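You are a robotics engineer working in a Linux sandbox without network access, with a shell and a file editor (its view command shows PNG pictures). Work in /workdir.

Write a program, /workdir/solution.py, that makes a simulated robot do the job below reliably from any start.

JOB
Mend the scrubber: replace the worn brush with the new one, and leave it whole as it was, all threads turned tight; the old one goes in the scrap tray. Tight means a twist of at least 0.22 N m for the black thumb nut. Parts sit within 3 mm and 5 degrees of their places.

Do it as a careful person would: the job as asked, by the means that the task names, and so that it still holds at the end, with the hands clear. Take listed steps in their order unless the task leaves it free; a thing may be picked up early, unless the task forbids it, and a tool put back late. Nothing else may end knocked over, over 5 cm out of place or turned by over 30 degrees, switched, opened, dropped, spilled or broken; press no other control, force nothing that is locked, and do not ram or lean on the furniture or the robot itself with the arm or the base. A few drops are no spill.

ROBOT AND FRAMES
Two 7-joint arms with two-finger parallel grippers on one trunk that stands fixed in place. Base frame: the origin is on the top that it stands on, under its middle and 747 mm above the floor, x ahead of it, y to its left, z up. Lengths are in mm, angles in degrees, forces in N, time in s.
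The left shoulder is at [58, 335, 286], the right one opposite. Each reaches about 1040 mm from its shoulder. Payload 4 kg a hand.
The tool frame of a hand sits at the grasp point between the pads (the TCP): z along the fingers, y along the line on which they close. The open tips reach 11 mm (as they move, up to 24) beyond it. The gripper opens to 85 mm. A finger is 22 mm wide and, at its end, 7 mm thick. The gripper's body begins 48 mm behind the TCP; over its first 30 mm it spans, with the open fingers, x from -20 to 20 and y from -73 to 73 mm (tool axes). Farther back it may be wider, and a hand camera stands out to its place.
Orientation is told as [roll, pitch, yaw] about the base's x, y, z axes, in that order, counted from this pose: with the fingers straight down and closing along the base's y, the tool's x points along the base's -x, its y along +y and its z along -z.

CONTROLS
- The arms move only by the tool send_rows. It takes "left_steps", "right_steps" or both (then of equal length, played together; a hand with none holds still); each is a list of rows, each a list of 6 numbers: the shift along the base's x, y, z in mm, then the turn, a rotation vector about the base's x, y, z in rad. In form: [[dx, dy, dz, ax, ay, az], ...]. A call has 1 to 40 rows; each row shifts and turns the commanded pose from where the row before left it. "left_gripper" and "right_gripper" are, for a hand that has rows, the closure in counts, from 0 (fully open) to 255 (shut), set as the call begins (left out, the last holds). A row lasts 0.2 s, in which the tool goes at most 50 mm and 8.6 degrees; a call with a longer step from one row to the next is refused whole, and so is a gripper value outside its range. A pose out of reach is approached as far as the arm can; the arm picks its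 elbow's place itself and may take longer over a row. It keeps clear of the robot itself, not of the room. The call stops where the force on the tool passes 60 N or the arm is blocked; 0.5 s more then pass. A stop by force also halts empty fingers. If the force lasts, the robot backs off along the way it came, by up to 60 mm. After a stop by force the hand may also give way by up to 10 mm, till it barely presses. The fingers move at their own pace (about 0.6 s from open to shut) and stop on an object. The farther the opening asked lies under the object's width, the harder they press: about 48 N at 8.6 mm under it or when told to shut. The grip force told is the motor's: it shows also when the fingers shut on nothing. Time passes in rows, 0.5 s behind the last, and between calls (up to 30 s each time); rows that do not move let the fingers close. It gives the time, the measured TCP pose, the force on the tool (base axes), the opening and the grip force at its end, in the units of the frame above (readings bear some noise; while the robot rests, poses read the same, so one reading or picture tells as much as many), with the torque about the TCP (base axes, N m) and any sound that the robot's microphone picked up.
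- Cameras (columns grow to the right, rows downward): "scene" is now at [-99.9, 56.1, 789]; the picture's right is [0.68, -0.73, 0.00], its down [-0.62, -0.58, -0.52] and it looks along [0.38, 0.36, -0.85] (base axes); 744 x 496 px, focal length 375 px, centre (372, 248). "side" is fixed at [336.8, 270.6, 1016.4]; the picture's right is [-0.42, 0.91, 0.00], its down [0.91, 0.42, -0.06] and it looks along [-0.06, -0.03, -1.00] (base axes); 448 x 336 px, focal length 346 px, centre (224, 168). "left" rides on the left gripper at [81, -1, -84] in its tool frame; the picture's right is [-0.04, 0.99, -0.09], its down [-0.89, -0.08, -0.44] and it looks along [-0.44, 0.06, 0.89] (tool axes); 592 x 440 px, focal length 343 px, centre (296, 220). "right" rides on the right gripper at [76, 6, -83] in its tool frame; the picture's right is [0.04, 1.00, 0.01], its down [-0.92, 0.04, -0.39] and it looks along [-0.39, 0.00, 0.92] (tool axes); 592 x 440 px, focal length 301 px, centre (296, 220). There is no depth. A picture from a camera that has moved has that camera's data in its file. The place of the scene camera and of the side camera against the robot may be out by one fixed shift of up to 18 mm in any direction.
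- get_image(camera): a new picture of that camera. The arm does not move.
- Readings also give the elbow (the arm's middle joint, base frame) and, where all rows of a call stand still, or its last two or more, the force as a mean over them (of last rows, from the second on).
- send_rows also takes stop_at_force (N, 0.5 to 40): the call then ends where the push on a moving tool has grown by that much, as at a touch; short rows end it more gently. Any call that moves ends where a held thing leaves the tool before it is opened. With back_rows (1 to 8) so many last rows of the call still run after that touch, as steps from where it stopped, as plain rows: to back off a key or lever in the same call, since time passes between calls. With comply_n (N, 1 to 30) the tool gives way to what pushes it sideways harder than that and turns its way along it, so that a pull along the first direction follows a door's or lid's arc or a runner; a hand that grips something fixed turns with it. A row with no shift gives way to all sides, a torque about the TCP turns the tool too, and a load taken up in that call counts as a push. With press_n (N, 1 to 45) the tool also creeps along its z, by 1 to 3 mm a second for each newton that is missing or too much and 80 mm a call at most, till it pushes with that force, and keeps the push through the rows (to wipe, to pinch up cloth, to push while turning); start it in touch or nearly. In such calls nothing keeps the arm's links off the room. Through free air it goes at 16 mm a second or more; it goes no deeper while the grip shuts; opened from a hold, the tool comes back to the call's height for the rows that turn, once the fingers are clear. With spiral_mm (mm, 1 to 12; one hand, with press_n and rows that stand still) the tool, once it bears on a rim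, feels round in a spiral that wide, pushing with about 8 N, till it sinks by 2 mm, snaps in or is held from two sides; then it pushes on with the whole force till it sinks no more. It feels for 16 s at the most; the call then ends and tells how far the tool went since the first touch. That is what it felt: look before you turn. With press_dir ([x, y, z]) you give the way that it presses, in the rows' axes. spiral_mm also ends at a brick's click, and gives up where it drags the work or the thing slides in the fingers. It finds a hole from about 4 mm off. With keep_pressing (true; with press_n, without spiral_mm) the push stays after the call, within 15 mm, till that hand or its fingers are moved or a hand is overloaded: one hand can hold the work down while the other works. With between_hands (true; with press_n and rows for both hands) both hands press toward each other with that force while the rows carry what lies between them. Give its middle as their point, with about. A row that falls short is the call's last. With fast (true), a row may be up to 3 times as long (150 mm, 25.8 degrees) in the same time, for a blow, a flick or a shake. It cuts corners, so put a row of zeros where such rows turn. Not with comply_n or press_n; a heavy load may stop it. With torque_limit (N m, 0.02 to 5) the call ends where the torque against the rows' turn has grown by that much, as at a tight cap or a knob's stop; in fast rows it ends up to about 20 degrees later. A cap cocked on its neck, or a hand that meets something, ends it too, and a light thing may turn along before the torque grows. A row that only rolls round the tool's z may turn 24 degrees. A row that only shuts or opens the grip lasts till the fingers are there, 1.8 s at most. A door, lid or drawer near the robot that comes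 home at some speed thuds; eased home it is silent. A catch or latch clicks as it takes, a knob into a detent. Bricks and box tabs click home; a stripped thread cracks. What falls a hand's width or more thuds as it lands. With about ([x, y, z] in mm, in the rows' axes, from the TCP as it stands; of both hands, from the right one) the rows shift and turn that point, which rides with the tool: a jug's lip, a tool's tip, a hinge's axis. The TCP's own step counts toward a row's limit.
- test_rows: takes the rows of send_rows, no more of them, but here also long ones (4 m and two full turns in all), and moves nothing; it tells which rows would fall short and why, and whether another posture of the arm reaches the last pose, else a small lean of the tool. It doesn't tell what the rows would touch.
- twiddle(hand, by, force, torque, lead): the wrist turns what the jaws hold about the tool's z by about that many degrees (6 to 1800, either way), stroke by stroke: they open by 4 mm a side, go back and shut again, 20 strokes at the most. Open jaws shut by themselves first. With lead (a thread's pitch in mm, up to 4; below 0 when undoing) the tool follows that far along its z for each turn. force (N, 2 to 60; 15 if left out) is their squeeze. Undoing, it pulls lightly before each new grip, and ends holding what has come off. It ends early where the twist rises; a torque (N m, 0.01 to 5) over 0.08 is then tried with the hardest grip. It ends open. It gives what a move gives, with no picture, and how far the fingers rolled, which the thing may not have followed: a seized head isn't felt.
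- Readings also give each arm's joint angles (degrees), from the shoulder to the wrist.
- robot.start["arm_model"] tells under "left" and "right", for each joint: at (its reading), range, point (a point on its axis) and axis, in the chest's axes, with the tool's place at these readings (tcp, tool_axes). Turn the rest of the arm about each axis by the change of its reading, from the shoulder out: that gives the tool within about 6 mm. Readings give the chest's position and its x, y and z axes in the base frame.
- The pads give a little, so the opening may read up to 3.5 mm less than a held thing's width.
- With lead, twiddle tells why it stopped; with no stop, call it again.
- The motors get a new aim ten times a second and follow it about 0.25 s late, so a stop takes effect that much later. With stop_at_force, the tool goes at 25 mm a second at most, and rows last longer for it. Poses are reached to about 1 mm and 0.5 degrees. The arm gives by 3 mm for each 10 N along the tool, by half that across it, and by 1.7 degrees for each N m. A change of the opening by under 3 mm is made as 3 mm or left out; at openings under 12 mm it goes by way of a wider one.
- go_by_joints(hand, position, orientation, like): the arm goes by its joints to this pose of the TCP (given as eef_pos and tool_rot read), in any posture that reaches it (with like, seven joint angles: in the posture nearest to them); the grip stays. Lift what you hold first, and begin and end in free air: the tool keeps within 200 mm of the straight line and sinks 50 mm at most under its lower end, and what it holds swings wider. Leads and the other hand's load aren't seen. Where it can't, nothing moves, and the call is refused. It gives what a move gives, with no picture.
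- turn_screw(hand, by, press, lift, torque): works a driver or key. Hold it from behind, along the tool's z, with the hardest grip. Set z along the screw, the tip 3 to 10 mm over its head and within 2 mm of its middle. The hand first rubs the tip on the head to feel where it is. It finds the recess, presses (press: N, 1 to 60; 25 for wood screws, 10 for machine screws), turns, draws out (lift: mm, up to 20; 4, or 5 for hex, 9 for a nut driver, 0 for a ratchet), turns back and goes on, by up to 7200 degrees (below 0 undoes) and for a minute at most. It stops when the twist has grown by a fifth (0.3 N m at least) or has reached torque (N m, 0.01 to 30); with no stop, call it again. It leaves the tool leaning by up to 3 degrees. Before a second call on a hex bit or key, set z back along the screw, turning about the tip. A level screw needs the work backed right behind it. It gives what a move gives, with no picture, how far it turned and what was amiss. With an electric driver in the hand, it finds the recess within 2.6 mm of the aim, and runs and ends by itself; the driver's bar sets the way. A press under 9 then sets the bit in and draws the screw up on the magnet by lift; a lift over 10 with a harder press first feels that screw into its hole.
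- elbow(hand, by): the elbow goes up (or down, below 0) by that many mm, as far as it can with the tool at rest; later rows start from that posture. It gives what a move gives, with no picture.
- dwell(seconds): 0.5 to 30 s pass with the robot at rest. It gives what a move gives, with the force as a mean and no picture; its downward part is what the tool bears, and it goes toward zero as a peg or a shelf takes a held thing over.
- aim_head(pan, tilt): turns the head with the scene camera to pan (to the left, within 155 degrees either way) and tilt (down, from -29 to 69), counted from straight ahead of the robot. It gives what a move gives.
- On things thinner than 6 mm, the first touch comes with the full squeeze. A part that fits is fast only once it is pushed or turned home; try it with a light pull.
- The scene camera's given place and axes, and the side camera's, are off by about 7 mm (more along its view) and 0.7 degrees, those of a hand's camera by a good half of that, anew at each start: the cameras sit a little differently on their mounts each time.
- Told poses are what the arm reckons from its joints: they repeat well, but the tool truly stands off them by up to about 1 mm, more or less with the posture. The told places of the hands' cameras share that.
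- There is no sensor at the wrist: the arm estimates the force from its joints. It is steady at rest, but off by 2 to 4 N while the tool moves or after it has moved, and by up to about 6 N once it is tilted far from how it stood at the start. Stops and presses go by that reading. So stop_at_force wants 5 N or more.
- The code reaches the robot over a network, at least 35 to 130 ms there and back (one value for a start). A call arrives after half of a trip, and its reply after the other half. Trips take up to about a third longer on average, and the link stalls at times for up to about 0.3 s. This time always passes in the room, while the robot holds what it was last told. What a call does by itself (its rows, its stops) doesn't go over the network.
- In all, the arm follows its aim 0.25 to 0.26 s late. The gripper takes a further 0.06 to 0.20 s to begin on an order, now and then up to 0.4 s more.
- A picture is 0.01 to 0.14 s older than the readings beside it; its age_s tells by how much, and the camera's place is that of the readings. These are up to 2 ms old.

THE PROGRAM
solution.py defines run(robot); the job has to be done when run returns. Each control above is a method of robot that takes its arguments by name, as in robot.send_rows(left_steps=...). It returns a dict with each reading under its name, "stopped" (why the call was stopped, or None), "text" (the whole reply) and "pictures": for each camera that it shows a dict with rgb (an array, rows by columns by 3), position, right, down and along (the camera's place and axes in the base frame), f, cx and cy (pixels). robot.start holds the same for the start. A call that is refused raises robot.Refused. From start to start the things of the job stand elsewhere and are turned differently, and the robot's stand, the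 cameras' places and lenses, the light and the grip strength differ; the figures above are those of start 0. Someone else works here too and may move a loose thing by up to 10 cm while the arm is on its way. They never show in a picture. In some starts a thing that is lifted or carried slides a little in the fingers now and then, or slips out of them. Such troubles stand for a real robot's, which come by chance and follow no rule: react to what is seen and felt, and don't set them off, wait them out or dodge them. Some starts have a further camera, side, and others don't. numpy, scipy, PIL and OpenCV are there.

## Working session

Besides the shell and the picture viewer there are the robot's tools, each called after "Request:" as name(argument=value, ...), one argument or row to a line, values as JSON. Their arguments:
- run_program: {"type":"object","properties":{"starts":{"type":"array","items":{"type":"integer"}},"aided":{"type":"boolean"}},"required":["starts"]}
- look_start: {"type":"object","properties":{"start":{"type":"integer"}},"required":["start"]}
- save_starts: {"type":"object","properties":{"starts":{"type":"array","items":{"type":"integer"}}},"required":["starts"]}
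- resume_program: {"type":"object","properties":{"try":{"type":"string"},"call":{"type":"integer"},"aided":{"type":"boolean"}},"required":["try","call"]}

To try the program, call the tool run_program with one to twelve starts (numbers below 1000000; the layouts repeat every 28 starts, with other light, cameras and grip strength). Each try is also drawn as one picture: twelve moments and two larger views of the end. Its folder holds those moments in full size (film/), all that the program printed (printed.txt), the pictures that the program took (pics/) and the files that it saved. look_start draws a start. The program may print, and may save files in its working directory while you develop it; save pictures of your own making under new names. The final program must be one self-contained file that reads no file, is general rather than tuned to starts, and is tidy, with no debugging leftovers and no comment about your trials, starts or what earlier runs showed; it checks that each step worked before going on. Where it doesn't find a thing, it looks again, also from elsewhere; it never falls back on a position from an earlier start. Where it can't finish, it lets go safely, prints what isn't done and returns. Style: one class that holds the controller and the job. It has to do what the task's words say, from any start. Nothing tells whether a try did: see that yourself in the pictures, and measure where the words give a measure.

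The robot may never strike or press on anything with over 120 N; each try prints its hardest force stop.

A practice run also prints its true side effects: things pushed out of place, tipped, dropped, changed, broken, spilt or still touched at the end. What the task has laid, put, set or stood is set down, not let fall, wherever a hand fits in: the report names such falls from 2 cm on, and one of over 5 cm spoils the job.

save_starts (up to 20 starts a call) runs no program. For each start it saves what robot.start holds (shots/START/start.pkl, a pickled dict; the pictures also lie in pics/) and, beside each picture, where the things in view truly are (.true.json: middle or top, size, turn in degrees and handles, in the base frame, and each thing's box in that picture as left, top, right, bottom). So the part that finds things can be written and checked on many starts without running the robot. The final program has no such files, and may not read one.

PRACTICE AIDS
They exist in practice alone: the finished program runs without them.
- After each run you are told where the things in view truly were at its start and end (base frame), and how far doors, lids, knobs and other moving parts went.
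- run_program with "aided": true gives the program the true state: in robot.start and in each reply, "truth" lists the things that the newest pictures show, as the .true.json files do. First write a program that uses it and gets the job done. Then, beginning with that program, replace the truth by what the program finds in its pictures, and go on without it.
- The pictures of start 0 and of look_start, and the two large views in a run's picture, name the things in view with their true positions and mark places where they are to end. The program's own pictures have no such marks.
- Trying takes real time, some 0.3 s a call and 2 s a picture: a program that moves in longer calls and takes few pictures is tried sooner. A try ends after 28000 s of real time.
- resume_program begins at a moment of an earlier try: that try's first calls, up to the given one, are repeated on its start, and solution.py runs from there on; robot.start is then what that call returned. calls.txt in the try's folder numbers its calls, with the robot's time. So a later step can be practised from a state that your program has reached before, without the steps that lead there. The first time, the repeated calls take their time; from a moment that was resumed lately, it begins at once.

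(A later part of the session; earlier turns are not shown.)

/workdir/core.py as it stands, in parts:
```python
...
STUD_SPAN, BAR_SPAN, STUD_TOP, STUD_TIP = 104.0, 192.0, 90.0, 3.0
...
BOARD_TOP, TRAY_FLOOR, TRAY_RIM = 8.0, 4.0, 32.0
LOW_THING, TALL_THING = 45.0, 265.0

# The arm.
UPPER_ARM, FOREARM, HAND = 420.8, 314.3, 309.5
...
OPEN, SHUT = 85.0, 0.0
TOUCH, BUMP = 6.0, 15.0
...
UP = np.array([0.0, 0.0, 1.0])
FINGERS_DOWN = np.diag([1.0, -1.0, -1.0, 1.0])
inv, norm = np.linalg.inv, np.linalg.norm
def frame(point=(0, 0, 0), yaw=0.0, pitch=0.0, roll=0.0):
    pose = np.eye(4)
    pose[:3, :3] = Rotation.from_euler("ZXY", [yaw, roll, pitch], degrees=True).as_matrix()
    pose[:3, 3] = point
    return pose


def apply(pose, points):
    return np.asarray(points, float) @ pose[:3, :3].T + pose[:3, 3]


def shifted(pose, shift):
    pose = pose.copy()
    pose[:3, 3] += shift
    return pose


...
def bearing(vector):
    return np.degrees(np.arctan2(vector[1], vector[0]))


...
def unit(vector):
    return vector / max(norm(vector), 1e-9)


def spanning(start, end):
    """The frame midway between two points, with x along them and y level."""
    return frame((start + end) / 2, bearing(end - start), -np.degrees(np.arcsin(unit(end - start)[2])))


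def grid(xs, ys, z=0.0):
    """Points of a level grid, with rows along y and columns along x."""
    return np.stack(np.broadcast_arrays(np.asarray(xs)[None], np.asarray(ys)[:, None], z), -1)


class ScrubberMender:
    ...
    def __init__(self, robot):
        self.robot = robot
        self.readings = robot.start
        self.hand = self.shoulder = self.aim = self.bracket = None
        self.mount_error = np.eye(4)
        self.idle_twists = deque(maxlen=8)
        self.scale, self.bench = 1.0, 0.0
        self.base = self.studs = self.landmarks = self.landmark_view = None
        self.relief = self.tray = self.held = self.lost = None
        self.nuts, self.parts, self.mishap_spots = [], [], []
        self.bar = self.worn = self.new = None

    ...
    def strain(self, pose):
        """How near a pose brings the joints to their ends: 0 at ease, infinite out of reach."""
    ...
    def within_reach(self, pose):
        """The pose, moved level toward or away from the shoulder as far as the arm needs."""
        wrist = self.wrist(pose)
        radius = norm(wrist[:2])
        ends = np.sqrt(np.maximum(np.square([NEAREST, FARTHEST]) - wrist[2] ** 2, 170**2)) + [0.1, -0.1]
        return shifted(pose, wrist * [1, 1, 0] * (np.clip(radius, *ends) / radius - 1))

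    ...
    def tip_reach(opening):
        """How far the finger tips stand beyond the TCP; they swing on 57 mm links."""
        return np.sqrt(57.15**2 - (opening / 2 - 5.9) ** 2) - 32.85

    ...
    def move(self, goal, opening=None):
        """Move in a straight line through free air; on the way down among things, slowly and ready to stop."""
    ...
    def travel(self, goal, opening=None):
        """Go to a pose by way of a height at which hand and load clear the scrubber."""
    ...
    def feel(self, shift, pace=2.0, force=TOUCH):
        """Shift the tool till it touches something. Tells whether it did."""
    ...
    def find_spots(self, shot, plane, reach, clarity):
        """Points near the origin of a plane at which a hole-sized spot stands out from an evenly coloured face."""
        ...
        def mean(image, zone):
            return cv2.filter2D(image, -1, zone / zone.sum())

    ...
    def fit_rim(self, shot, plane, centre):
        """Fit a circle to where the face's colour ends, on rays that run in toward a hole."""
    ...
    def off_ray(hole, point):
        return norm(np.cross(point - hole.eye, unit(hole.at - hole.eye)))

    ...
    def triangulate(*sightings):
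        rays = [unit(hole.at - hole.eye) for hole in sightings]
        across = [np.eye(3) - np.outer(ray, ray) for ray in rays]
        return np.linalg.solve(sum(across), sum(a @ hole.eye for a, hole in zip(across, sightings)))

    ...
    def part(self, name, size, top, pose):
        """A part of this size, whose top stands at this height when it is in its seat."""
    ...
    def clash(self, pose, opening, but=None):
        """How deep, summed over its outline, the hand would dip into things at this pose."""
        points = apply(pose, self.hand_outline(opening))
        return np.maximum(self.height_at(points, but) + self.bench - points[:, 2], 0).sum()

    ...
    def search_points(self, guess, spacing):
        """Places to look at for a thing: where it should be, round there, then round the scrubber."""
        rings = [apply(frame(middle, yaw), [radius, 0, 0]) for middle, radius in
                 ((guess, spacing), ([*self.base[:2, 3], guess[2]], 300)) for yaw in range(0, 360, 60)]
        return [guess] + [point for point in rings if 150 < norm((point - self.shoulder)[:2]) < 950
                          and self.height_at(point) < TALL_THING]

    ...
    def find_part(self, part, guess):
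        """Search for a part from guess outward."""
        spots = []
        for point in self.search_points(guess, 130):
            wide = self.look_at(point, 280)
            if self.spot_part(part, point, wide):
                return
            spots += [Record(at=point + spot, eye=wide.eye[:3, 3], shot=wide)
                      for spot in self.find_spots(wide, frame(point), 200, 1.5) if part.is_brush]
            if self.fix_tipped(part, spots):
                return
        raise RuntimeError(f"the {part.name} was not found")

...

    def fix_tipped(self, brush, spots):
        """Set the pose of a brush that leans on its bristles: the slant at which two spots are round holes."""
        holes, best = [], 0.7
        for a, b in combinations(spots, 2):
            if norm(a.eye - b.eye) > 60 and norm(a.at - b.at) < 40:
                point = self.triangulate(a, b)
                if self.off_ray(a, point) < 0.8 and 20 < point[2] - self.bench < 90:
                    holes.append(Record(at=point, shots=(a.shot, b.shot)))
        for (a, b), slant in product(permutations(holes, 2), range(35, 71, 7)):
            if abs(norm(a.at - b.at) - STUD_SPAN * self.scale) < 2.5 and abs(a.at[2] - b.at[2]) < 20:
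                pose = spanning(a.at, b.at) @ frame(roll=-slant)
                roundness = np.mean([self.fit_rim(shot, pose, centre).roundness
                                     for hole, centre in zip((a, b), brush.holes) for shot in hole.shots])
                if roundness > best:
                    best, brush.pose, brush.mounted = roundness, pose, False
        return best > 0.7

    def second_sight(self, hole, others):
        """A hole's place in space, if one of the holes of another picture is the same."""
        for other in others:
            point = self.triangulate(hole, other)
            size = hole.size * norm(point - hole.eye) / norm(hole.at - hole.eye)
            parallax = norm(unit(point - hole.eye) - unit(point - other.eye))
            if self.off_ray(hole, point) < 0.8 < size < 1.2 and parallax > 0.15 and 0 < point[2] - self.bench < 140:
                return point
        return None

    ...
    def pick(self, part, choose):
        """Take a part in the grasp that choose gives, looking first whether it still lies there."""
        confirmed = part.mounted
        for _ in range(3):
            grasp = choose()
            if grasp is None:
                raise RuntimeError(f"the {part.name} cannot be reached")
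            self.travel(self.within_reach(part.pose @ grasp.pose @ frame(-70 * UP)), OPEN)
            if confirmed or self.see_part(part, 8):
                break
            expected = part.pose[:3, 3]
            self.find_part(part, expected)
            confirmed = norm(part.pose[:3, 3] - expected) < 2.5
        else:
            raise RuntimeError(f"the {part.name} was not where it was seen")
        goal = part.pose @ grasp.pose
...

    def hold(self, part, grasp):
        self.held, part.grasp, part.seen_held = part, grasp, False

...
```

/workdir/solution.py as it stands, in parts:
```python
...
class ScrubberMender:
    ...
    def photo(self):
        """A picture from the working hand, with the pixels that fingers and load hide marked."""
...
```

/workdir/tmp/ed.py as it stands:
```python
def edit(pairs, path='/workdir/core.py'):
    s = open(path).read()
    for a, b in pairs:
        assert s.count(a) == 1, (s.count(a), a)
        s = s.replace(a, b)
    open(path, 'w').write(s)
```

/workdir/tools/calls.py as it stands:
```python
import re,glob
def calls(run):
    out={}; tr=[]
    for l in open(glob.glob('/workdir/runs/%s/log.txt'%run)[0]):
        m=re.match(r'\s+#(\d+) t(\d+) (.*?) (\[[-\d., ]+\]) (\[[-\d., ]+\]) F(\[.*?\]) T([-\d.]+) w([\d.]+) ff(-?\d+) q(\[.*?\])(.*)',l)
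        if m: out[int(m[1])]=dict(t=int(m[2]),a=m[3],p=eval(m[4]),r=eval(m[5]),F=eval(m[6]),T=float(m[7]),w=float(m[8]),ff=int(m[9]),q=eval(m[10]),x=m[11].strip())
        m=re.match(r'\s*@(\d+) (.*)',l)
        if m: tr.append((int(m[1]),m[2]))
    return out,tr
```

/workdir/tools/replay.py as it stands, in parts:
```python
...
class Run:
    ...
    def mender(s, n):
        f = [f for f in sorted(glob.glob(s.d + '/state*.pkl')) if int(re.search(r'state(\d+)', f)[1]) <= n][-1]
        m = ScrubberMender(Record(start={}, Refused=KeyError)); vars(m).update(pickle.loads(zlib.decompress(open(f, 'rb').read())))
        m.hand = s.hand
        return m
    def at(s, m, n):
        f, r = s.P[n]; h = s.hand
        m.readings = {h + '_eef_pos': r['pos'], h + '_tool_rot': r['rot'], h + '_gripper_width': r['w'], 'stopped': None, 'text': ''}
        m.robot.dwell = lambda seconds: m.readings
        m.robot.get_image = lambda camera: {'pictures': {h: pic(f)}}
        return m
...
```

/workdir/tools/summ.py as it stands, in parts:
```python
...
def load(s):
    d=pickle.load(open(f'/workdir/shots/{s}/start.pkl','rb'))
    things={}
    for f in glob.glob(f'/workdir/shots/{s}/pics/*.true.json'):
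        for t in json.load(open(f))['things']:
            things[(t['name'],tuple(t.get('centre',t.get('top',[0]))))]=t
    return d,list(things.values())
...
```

```bash
cd /workdir && ls; ls runs 2>/dev/null | tail -30; cat tmp/drop.py; cat tmp/x1.py; cat tmp/t8.py; cat tools/dev.py; cat tools/exp0.py; cat tools/exp.py; cat tmp/ed.py
```

```text
core.py
pics
runs
shots
solution.py
start0
tmp
tools
020_start67
020_start68
020_start83
020_start84
020_start87
020_start98
022_start140
022_start142
022_start143
022_start144
022_start145
022_start147
022_start148
022_start149
022_start151
022_start152
022_start154
022_start167
023_start197
023_start202
023_start206
023_start209
023_start211
023_start212
023_start213
023_start214
023_start215
023_start216
023_start220
023_start222

def sabotage(m, chance=0.55):
    rng = np.random.default_rng(int(abs(m.robot.start['left_eef_pos'][0]) * 10 + m.robot.start['pictures']['scene']['rgb'][9, 9, 0]))
    swing, done, find_lost = m.swing, set(), m.find_lost
    def swing2(goal):
        key = (id(m.held), m.new is not None and (m.new.mounted or m.held is m.new))
        if m.held and key not in done:
            done.add(key)
            if rng.random() < chance:
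                poses = m.glide(m.aim, goal, 3)
                d = rng.exponential(55)
                pose = min(poses, key=lambda p: abs(norm((p - m.aim)[:2, 3]) - d))
                m.move(m.within_reach(pose))
                print('DROP %s %.0f aside at %s' % (m.held.name, d, _fmt(inv(m.base) @ m.held_pose())))
                m.robot.send_rows(**{m.hand + '_steps': [[0] * 6], m.hand + '_gripper': int((OPEN - m.held.width - 6) * 3)})
                m.grip(SHUT)
        return swing(goal)
    fails = []
    def find_lost2():
        part = m.lost
        try: find_lost()
        except RuntimeError:
            fails.append(1)
            if len(fails) > 1: raise KeyError('gave up')
            raise
        fails.clear()
        print('FOUND %s %s' % (_fmt(inv(m.base) @ part.pose), part.mounted))
    m.swing, m.find_lost = swing2, find_lost2

def sabotage(m, chance=0.55):
    rng = np.random.default_rng(int(abs(m.robot.start['left_eef_pos'][0]) * 10 + m.robot.start['pictures']['scene']['rgb'][9, 9, 0]))
    swing, done, find_lost = m.swing, set(), m.find_lost
    def swing2(goal):
        key = (id(m.held), m.new is not None and (m.new.mounted or m.held is m.new))
        if m.held and key not in done:
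            done.add(key)
            if rng.random() < chance:
                poses = m.glide(m.aim, goal, 3)
                d = rng.exponential(55)
                pose = min(poses, key=lambda p: abs(norm((p - m.aim)[:2, 3]) - d))
                m.move(m.within_reach(pose))
                print('DROP %s %.0f aside at %s' % (m.held.name, d, _fmt(inv(m.base) @ m.held_pose())))
                m.robot.send_rows(**{m.hand + '_steps': [[0] * 6], m.hand + '_gripper': int((OPEN - m.held.width - 6) * 3)})
                m.grip(SHUT)
        return swing(goal)
    fails = []
    def find_lost2():
        part = m.lost
        try: find_lost()
        except RuntimeError:
            fails.append(1)
            if len(fails) > 1: raise KeyError('gave up')
            raise
        fails.clear()
        print('FOUND %s %s' % (_fmt(inv(m.base) @ part.pose), part.mounted))
    m.swing, m.find_lost = swing2, find_lost2
def experiment(m):
    sabotage(m); m.mend()
import sys,time; sys.path.insert(0,'/workdir/tools')
from replay import *
from calls import calls
T={215:[411,-241,22],220:[692,657,26],222:[565,550,22]}
for s,p in T.items():
    r=Run('023_start%d'%s); tr=calls('023_start%d'%s)[1]
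    n0=[n for n,t in tr if 'slipped' in t][-1]; n1=[n for n,t in tr if 'not found' in t][0]
    ns=[n for n in sorted(r.P) if n0<n<=n1]; m=r.mender(ns[0]); spots=[]; b=m.worn if s==215 else m.new
    for n in ns[:5]:
        sh=r.at(m,n).photo(); d=sh.eye[:3,:3]@[0,-.08,1]; point=sh.eye[:3,3]+d*(m.bench+b.height-sh.eye[2,3])/d[2]; t=time.time()
        new=[Record(at=point+x,eye=sh.eye[:3,3],shot=sh) for x in m.find_spots(sh,frame(point),200,1.5)]; spots+=new
        ok=m.fix_tipped(b,spots)
        print(s,n,len(new),ok,'%.1fs'%(time.time()-t),*((b.pose[:3,3]-m.bench*UP,'yaw %.0f slant %.0f'%(bearing(b.pose[:3,1]),np.degrees(np.arcsin(-b.pose[2,1]))),apply(b.pose,b.corners.mean(0))-p) if ok else ()))


# ======== development wrapper (not part of the final program)
import pickle as _pk, sys as _sys, time as _time, traceback as _tb, zlib as _zl
np.set_printoptions(precision=2, suppress=True, linewidth=200)
def _fmt(v):
    if isinstance(v, np.ndarray) and v.shape == (4, 4):
        return '<%.1f %.1f %.1f y%.1f t%.1f>' % (*v[:3, 3], bearing(v[:3, 0]), np.degrees(np.arccos(min(1, abs(v[2, 2])))))
    if isinstance(v, Record):
        if hasattr(v, 'name'): return v.name + (_fmt(v.pose) if v.pose is not None else '')
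        if hasattr(v, 'rgb'): return 'shot'
        return '{' + ' '.join('%s=%s' % (k, _fmt(x)) for k, x in vars(v).items() if k not in ('level', 'corners')) + '}'
    if isinstance(v, np.ndarray) and v.size > 4: return '..'
    if isinstance(v, (list, tuple)): return '[' + ','.join(_fmt(x) for x in v[:4]) + ']'
    if isinstance(v, float): return '%.2f' % v
    if callable(v) or hasattr(v, '__next__'): return '.'
    return str(v).replace('\n', '')[:160]
class _Spy:
    def __init__(s, robot, log):
        s.r, s.log, s.n = robot, log, 0
        s.start, s.Refused = robot.start, robot.Refused
        s.f = open('replies.pkl', 'wb') if not hasattr(robot, 'offline') else None
        s.dump('start', {}, robot.start)
    def dump(s, name, kw, r):
        if s.f:
            if isinstance(r, dict):
                r = dict(r); r['pictures'] = {c: {**p, 'rgb': None} for c, p in (r.get('pictures') or {}).items()}
            _pk.dump((name, kw, r), s.f); s.f.flush()
    def __getattr__(s, name):
        def call(**kw):
            try: r = getattr(s.r, name)(**kw)
            except s.Refused as e:
                s.dump(name, kw, str(e)); s.log.write('      REFUSED %s %s\n' % (name, e)); raise
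            s.n += 1; s.dump(name, kw, r)
            h = s.m.hand
            if name == 'dwell' and 'sound' not in r['text']: s.log.write('      #%d dwell %s %s\n' % (s.n, r[h + '_eef_pos'], r[h + '_tool_rot']))
            elif h + '_eef_pos' in r:
                extra = [l[:170] for l in r['text'].split('\n') if not l.startswith(('left_', 'right_', 'time_s', 'chest', 'head')) and 'joints allow' not in l and 'so far' not in l]
                extra = [l.split(': the force on the tool changed')[0] for l in extra]
                o = {k: (len(v) if k.endswith('steps') else v) for k, v in kw.items()}
                s.log.write('      #%d t%.0f %s %s %s F%s T%s w%s ff%s q%s %s\n' % (s.n, r['time_s'], list(o.values()) if name == 'send_rows' else name, r[h + '_eef_pos'], r[h + '_tool_rot'], r[h + '_contact_force'], r[h + '_ft_torque'][2], r[h + '_gripper_width'], round(r[h + '_finger_force']), [round(q) for q in r[h + '_joint angles']], extra or ''))
            else: s.log.write('      #%d %s\n' % (s.n, name))
            return r
        return call
_TRACE = '''find_scrubber match_scrubber calibrate goldness track_scrubber see_tray find_part see_part pick see_held set_down slip_on offer grope start_thread plan_strokes
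 unscrew comes_off tighten run_home pull_tight bring_near best_place let_go measure_scrubber release stand_up'''.split()
def run(robot):
    log = open('log.txt', 'w', buffering=1)
    spy = _Spy(robot, log); m = spy.m = ScrubberMender(spy); robot_ref.append(m)
    def wrapm(name):
        f = getattr(m, name)
        def g(*a, **k):
            before = _fmt(list(a)); gb = m.held.grasp.copy() if m.held and name == 'see_held' else None
            t = _time.process_time(); r = f(*a, **k); x = ''
            if name in ('track_scrubber', 'measure_scrubber'): x = 'base' + _fmt(m.base) + ' s%.4f' % m.scale
            if name == 'unscrew': x = _fmt(m.nuts[a[0]]) + ' seat' + _fmt(m.seat(0, a[0]))
            if name == 'calibrate': r0 = r; r = None
            if name == 'calibrate': x = 'mount' + _fmt(m.mount_error)
            if name == 'see_tray' and r: x = _fmt(m.tray.pose) + str(2 * m.tray.corners[-1])
            if name == 'see_held': x = 'moved' + _fmt(gb @ inv(m.held.grasp))
            if name in ('find_part', 'see_part', 'pick'): x = _fmt(a[0]) + (' grasp' + _fmt(a[0].grasp) if name == 'pick' else '')
            log.write('  @%d %s%s -> %s %s\n' % (spy.n, name, before, '' if r is None else _fmt(r), x))
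            return r0 if name == 'calibrate' else r
        setattr(m, name, g)
    attempt = m.attempt
    def snap(step, *a):
        with open('state%03d.pkl' % spy.n, 'wb') as f:
            st = {k: v for k, v in vars(m).items() if k not in ('robot', 'readings') and not callable(v)}
            if m.relief: st['relief'] = Record(**{**vars(m.relief), 'points': m.relief.points.astype(np.float32), 'heights': m.relief.heights.astype(np.float32)})
            f.write(_zl.compress(_pk.dumps(st)))
        return attempt(step, *a)
    m.attempt = snap
    for n in _TRACE:
        if hasattr(m, n): wrapm(n)
    class Tee:
        def write(s, t):
            log.write(('@%d ' % spy.n if t.strip() else '') + t)
            if t.strip() and not t.startswith('Done'): out.write(t + '\n')
        def flush(s): pass
    out = _sys.stdout; _sys.stdout = Tee()
    try: m.mend()
    except Exception: log.write(_tb.format_exc()); out.write(_tb.format_exc()[-600:])
    finally: _sys.stdout = out
robot_ref = []
"""usage: exp0.py expfile -> solution.py = core + experiment(m), no saved state"""
import sys
dev=open('/workdir/tools/dev.py').read().replace('try: m.mend()','try: experiment(m)')
open('/workdir/solution.py','w').write(open('/workdir/core.py').read()+dev+open(sys.argv[1]).read())
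"""usage: exp.py RUN CALL expfile -> solution.py = core + saved state + experiment(m)"""
import sys,base64; sys.path.insert(0,'/workdir/tools')
from replay import *
m=Run(sys.argv[1]).mender(int(sys.argv[2]))
st={k:v for k,v in vars(m).items() if k not in('robot','readings')}
b=base64.b85encode(zlib.compress(pickle.dumps(st))).decode()
dev=open('/workdir/tools/dev.py').read().replace('try: m.mend()','try:\n        import base64; vars(m).update(_pk.loads(_zl.decompress(base64.b85decode(_STATE)))); experiment(m)')
open('/workdir/solution.py','w').write(open('/workdir/core.py').read()+dev+'\n_STATE=%r\n'%b+open(sys.argv[3]).read())
def edit(pairs, path='/workdir/core.py'):
    s = open(path).read()
    for a, b in pairs:
        assert s.count(a) == 1, (s.count(a), a)
        s = s.replace(a, b)
    open(path, 'w').write(s)
```

```bash
cd /workdir && cp tmp/core_v4.py solution.py; cat tools/replay.py | head -60; ls runs/023_start220 | head; python3 - <<'E'
import sys; sys.path.insert(0,'tools')
from replay import *
from calls import calls
for s in (215,220,222):
    r=Run('023_start%d'%s); tr=calls('023_start%d'%s)[1]
    n0=[n for n,t in tr if 'slipped' in t][-1]; n1=[n for n,t in tr if 'not found' in t][0]
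    print(s,n0,[n for n in sorted(r.P) if n0<n<=n1][:6])
E
```

```text
"""Offline access to a run's pictures, with the readings before each."""
import re, json, glob, sys, numpy as np, cv2, pickle, zlib
sys.path.insert(0, '/workdir')
from core import *
np.set_printoptions(precision=2, suppress=True, linewidth=180)
def pic(f):
    j = json.load(open(f[:-4] + '.json')); j['rgb'] = cv2.imread(f)[..., ::-1].copy(); j['file'] = f; return j
class Run:
    def __init__(s, run):
        s.d = d = sorted(glob.glob('/workdir/runs/%s' % run) or glob.glob('/workdir/runs/%s*' % run))[0]
        files = sorted([f for f in glob.glob(d + '/pics/*.png') if not f.split('/')[-1].startswith('000')], key=lambda f: int(f.split('/')[-1].split('_')[0]))
        s.P, last, k = {}, dict(w=85.), 0
        for l in open(d + '/log.txt'):
            m = re.match(r'\s+#(\d+) get_image', l)
            if m:
                if k < len(files): s.P[int(m[1])] = (files[k], last)
                k += 1; continue
            m = re.search(r'#\d+ t\d+ .*?(\[[-\d., ]+\]) (\[[-\d., ]+\]) F.* w([\d.]+)', l)
            if m: last = dict(pos=eval(m[1]), rot=eval(m[2]), w=float(m[3]))
            m = re.search(r'#\d+ dwell (\[[-\d., ]+\]) (\[[-\d., ]+\])', l)
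            if m: last = dict(pos=eval(m[1]), rot=eval(m[2]), w=last['w'])
        s.hand = 'left' if 'left' in files[-1].split('/')[-1] else 'right'
    def mender(s, n):
        f = [f for f in sorted(glob.glob(s.d + '/state*.pkl')) if int(re.search(r'state(\d+)', f)[1]) <= n][-1]
        m = ScrubberMender(Record(start={}, Refused=KeyError)); vars(m).update(pickle.loads(zlib.decompress(open(f, 'rb').read())))
        m.hand = s.hand
        return m
    def at(s, m, n):
        f, r = s.P[n]; h = s.hand
        m.readings = {h + '_eef_pos': r['pos'], h + '_tool_rot': r['rot'], h + '_gripper_width': r['w'], 'stopped': None, 'text': ''}
        m.robot.dwell = lambda seconds: m.readings
        m.robot.get_image = lambda camera: {'pictures': {h: pic(f)}}
        return m
    def show(s, ns, cols=3, w=420, out='/workdir/tmp/m1.png'):
        ims = [cv2.putText(cv2.resize(cv2.imread(s.P[n][0]), (w, w * 440 // 592), interpolation=cv2.INTER_AREA), str(n), (5, 20), 0, .6, (0, 255, 255), 2) for n in ns]
        ims += [ims[0] * 0] * (-len(ims) % cols)
        cv2.imwrite(out, np.vstack([np.hstack(ims[i:i + cols]) for i in range(0, len(ims), cols)]))
if __name__ == '__main__':
    r = Run(sys.argv[1]); ns = []
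    for a in sys.argv[4:]:
        lo, hi = (a.split('-') * 2)[:2]; ns += [n for n in r.P if int(lo) <= n <= int(hi)]
    r.show(ns, int(sys.argv[2]), int(sys.argv[3]))
calls.txt
film
film.png
log.txt
pics
printed.txt
solution.py
state000.pkl
state047.pkl
state067.pkl
215 337 [343, 346, 349, 352, 355, 358]
220 434 [441, 444, 447, 450, 454, 457]
222 352 [358, 362, 366, 369, 372, 376]
```

```bash
cd /workdir && python3 tools/replay.py 023_start220 3 500 441-450 && cp tmp/m1.png tmp/ma.png && python3 tools/replay.py 023_start215 3 500 343-349 && python3 -c "
import cv2,numpy as np
a=cv2.imread('tmp/ma.png');b=cv2.imread('tmp/m1.png');cv2.imwrite('tmp/m1.png',np.vstack([a[:a.shape[0]//2],b]))"
```

```text
(no output)
```

View /workdir/tmp/m1.png

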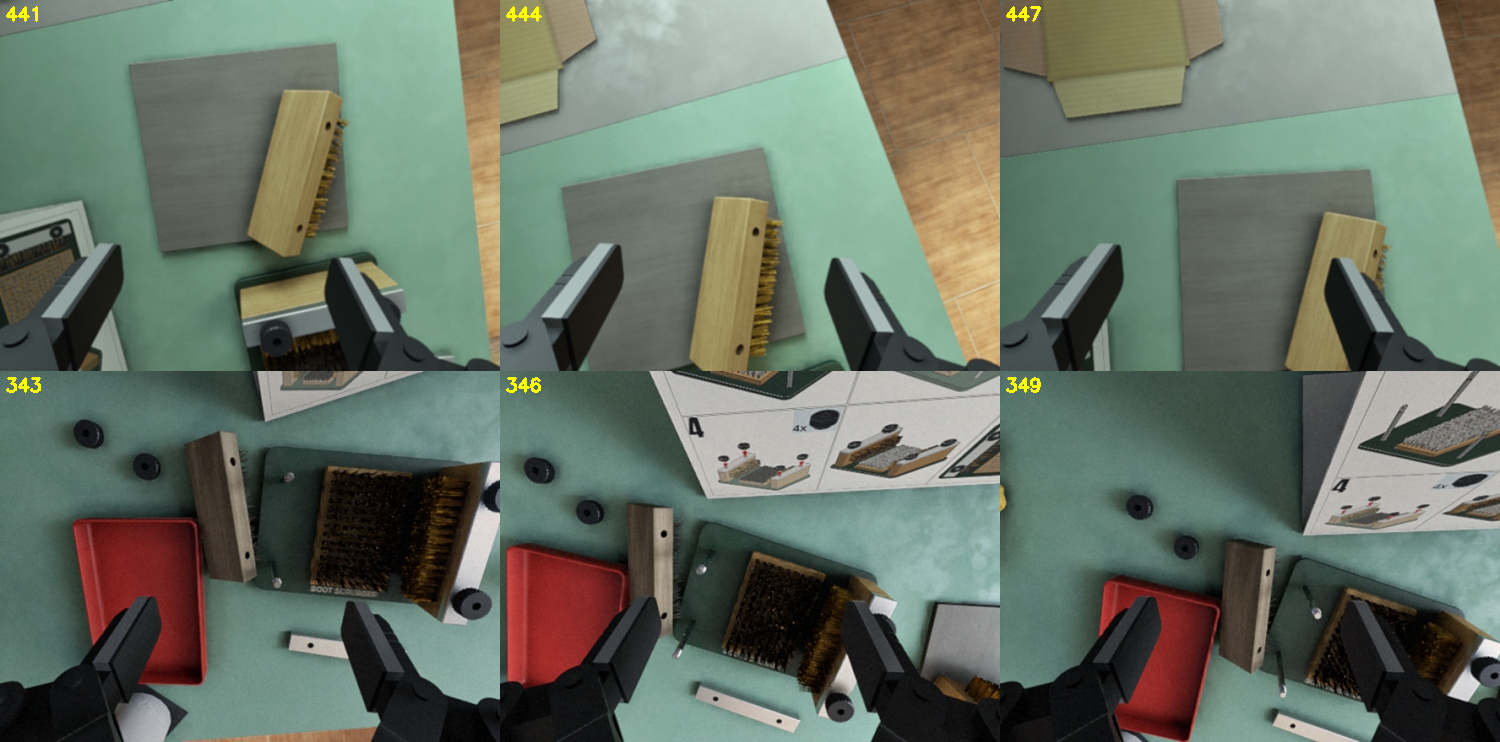

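```bash
cd /workdir/tmp && python3 - <<'E'
from ed import edit
s=open('/workdir/core.py').read()
a=s.index('    def fix_tipped'); b=s.index('    def second_sight')
edit([(s[a:b], '''    def fix_tipped(self, brush, spots, earlier):
        """Set the pose of a brush that leans on its bristles: the slant at which two spots are round holes."""
        holes, best = [], 0.7
        for a, b in sorted(product(spots, earlier), key=lambda pair: -norm(pair[0].eye - pair[1].eye)):
            if norm(a.eye - b.eye) > 60 and norm(a.at - b.at) < 40:
                point = self.triangulate(a, b)
                if (self.off_ray(a, point) < 0.8 and 20 < point[2] - self.bench < 90
                        and all(norm(point - hole.at) > 3 for hole in holes)):
                    holes.append(Record(at=point, shots=(a.shot, b.shot)))
        for a, b in permutations(holes, 2):
            if abs(norm(a.at - b.at) - STUD_SPAN * self.scale) < 2.5 and abs(a.at[2] - b.at[2]) < 20:
                poses = [spanning(a.at, b.at) @ frame(roll=-slant) for slant in range(0, 71, 7)]
                fits = [np.mean([self.fit_rim(shot, pose, centre).roundness
                                 for hole, centre in zip((a, b), brush.holes) for shot in hole.shots]) for pose in poses]
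                if max(fits) > best and slant_of(poses[np.argmax(fits)]) > TIPPED:
                    best, brush.pose, brush.mounted = max(fits), poses[np.argmax(fits)], False
        return best > 0.7

'''),
('''        spots = []
        for point in self.search_points(guess, 130):''','''        earlier = []
        for point in self.search_points(guess, 130):'''),
('''            spots += [Record(at=point + spot, eye=wide.eye[:3, 3], shot=wide)
                      for spot in self.find_spots(wide, frame(point), 200, 1.5) if part.is_brush]
            if self.fix_tipped(part, spots):
                return
''','''            spots = [Record(at=point + spot, eye=wide.eye[:3, 3], shot=wide)
                     for spot in self.find_spots(wide, frame(point), 200, 1.5)]
            if part.is_brush and self.fix_tipped(part, spots, earlier):
                return
            earlier += spots
'''),
('''def grid(xs''','''def slant_of(pose):
    """By how much a frame leans toward its y."""
    return -np.degrees(np.arcsin(pose[2, 1]))


def grid(xs'''),
('''LOW_THING, TALL_THING = 45.0, 265.0
''','''LOW_THING, TALL_THING = 45.0, 265.0
TIPPED = 25.0  # from this slant on, a brush stays leaning on its bristles
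'''),
('''        for _ in range(3):
            grasp = choose()
''','''        for _ in range(3):
            if slant_of(part.pose) > TIPPED:
                self.stand_up(part)
            grasp = choose()
'''),
('''    def hold(self, part, grasp):''','''    def stand_up(self, brush):
        """Tip a leaning brush back onto its foot, by stroking its bristles up and back with the shut fingers."""
        outward = unit(brush.pose[:3, 1] * [1, 1, 0])
        tips = apply(brush.pose, [0, brush.corners[-1, 1], -4]) + 22 * outward - 10 * UP
        poses = [frame(tips, bearing(outward) + yaw, pitch) @ FINGERS_DOWN @ frame(-self.tip_reach(SHUT) * UP)
                 for yaw, pitch in product(range(0, 360, 90), range(-45, 31, 15))]
        pose = min(poses, key=lambda pose: self.strain(pose) + self.clash(pose, SHUT, brush) / 50 + 20 * pose[2, 2])
        if not np.isfinite(self.strain(pose)):
            raise RuntimeError(f"the {brush.name} cannot be reached")
        self.travel(self.within_reach(shifted(pose, 60 * UP)), SHUT)
        self.feel((pose - self.aim)[:3, 3], pace=3)
        self.feel(2 * UP - 19 * outward, force=BUMP)
        self.feel(0.75 * (slant_of(brush.pose) - 8) * (UP - outward), force=BUMP)
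        self.move(self.within_reach(shifted(self.aim, 20 * outward + 50 * UP)))
        self.find_part(brush, np.append(brush.pose[:2, 3] - 45 * outward[:2], self.bench + brush.height))
        if slant_of(brush.pose) > TIPPED:
            raise RuntimeError(f"the {brush.name} did not stand up")

    def hold(self, part, grasp):'''),
])
E
cd /workdir; sed -i 's/; spots+=new$//; s/ok=m.fix_tipped(b,spots)/ok=m.fix_tipped(b,new,spots); spots+=new/; s/ns\[:5\]/ns[:7]/' tmp/t8.py; python3 tmp/t8.py
```

```text
215 343 30 False 0.2s
215 346 30 False 0.2s
215 349 30 True 0.3s [ 424.46 -254.91   43.17] yaw -45 slant 56 [-1.14  0.16  0.13]
215 352 30 False 0.2s
215 355 30 False 0.2s
215 358 30 False 0.2s
215 361 30 True 0.8s [ 424.02 -255.31   44.51] yaw -42 slant 56 [-0.98  0.36  1.48]
220 441 30 False 0.2s
220 444 30 True 0.3s [694.39 650.83  58.24] yaw -67 slant 35 [ 0.03 -0.55 -4.93]
220 447 22 False 0.2s
220 450 25 False 0.2s
220 454 30 False 0.2s
220 457 30 False 0.2s
220 461 30 True 0.4s [694.47 651.05  60.35] yaw -68 slant 42 [-2.12  2.87 -1.83]
222 358 30 False 0.2s
222 362 30 True 0.3s [572.7  549.49  57.63] yaw -6 slant 35 [ 2.14  0.07 -1.89]
222 366 30 True 0.5s [572.37 549.4   56.46] yaw -6 slant 42 [-1.7   0.11 -2.17]
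222 369 30 True 0.3s [572.81 549.37  57.17] yaw -5 slant 35 [ 2.34  0.84 -2.33]
222 372 30 True 0.5s [572.89 549.44  57.59] yaw -5 slant 35 [ 2.37  0.45 -1.93]
222 376 30 False 0.2s
222 379 30 False 0.2s
```

```bash
cd /workdir && sed 's/if rng.random() < chance:/if rng.random() < 2 * m.held.is_brush:/' tmp/x1.py > tmp/x2.py && python3 tools/exp0.py tmp/x2.py && python3 -c "
import ast;ast.parse(open('solution.py').read())" && python3 - <<'E'
import sys; sys.path.insert(0,'/workdir/tools')
from replay import *
from calls import calls
# dry run of stand_up planning
for s in (215,220,222):
    r=Run('023_start%d'%s); tr=calls('023_start%d'%s)[1]
    n0=[n for n,t in tr if 'slipped' in t][-1]
    ns=[n for n in sorted(r.P) if n0<n]; m=r.mender(ns[0]); spots=[]; b=m.worn if s==215 else m.new
    st=pickle.load(open('/workdir/shots/%d/start.pkl'%(s%28),'rb')); m.robot.start=st
    for n in ns[:7]:
        sh=r.at(m,n).photo(); d=sh.eye[:3,:3]@[0,-.08,1]; point=sh.eye[:3,3]+d*(m.bench+b.height-sh.eye[2,3])/d[2]
        new=[Record(at=point+x,eye=sh.eye[:3,3],shot=sh) for x in m.find_spots(sh,frame(point),200,1.5)]
        if m.fix_tipped(b,new,spots): break
        spots+=new
    def travel(p,o): m.aim=p; print('travel',p[:3,3],p[:3,2],m.strain(p),m.clash(shifted(p,-60*UP),0,b))
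    def feel(sh,**k): print('feel',sh); m.aim=shifted(m.aim,sh)
    m.travel,m.feel,m.move=travel,feel,lambda p:print('move',p[:3,3]); m.find_part=lambda b,g:print('find',g)
    try: m.stand_up(b)
    except RuntimeError as e: print(e)
E
```

```text
travel [ 443.95 -274.57   92.7 ] [ 0.18 -0.18 -0.97] 0.3570189676635792 557.9139087979214
feel [  0.   0. -60.]
feel [-13.41  13.46   2.  ]
feel [-25.4   25.51  36.  ]
move [ 419.25 -249.76  120.7 ]
find [ 392.71 -223.02   59.55]
the worn brush did not stand up
travel [709.   600.28  99.98] [ 0.24  0.1  -0.97] 4.0652554408481165e-11 0.0
feel [  0.   0. -60.]
feel [-7.39 17.5   2.  ]
feel [-7.88 18.65 20.25]
move [701.51 618.01 112.23]
find [676.89 692.28  53.71]
the new brush did not stand up
travel [621.99 544.49  99.08] [ 0.  0. -1.] 0.0010019090918659457 0.0
feel [  0.   0. -60.]
feel [-18.9    1.92   2.  ]
feel [-20.15   2.05  20.25]
move [602.83 546.43 111.33]
find [527.93 554.04  45.8 ]
the new brush did not stand up
```

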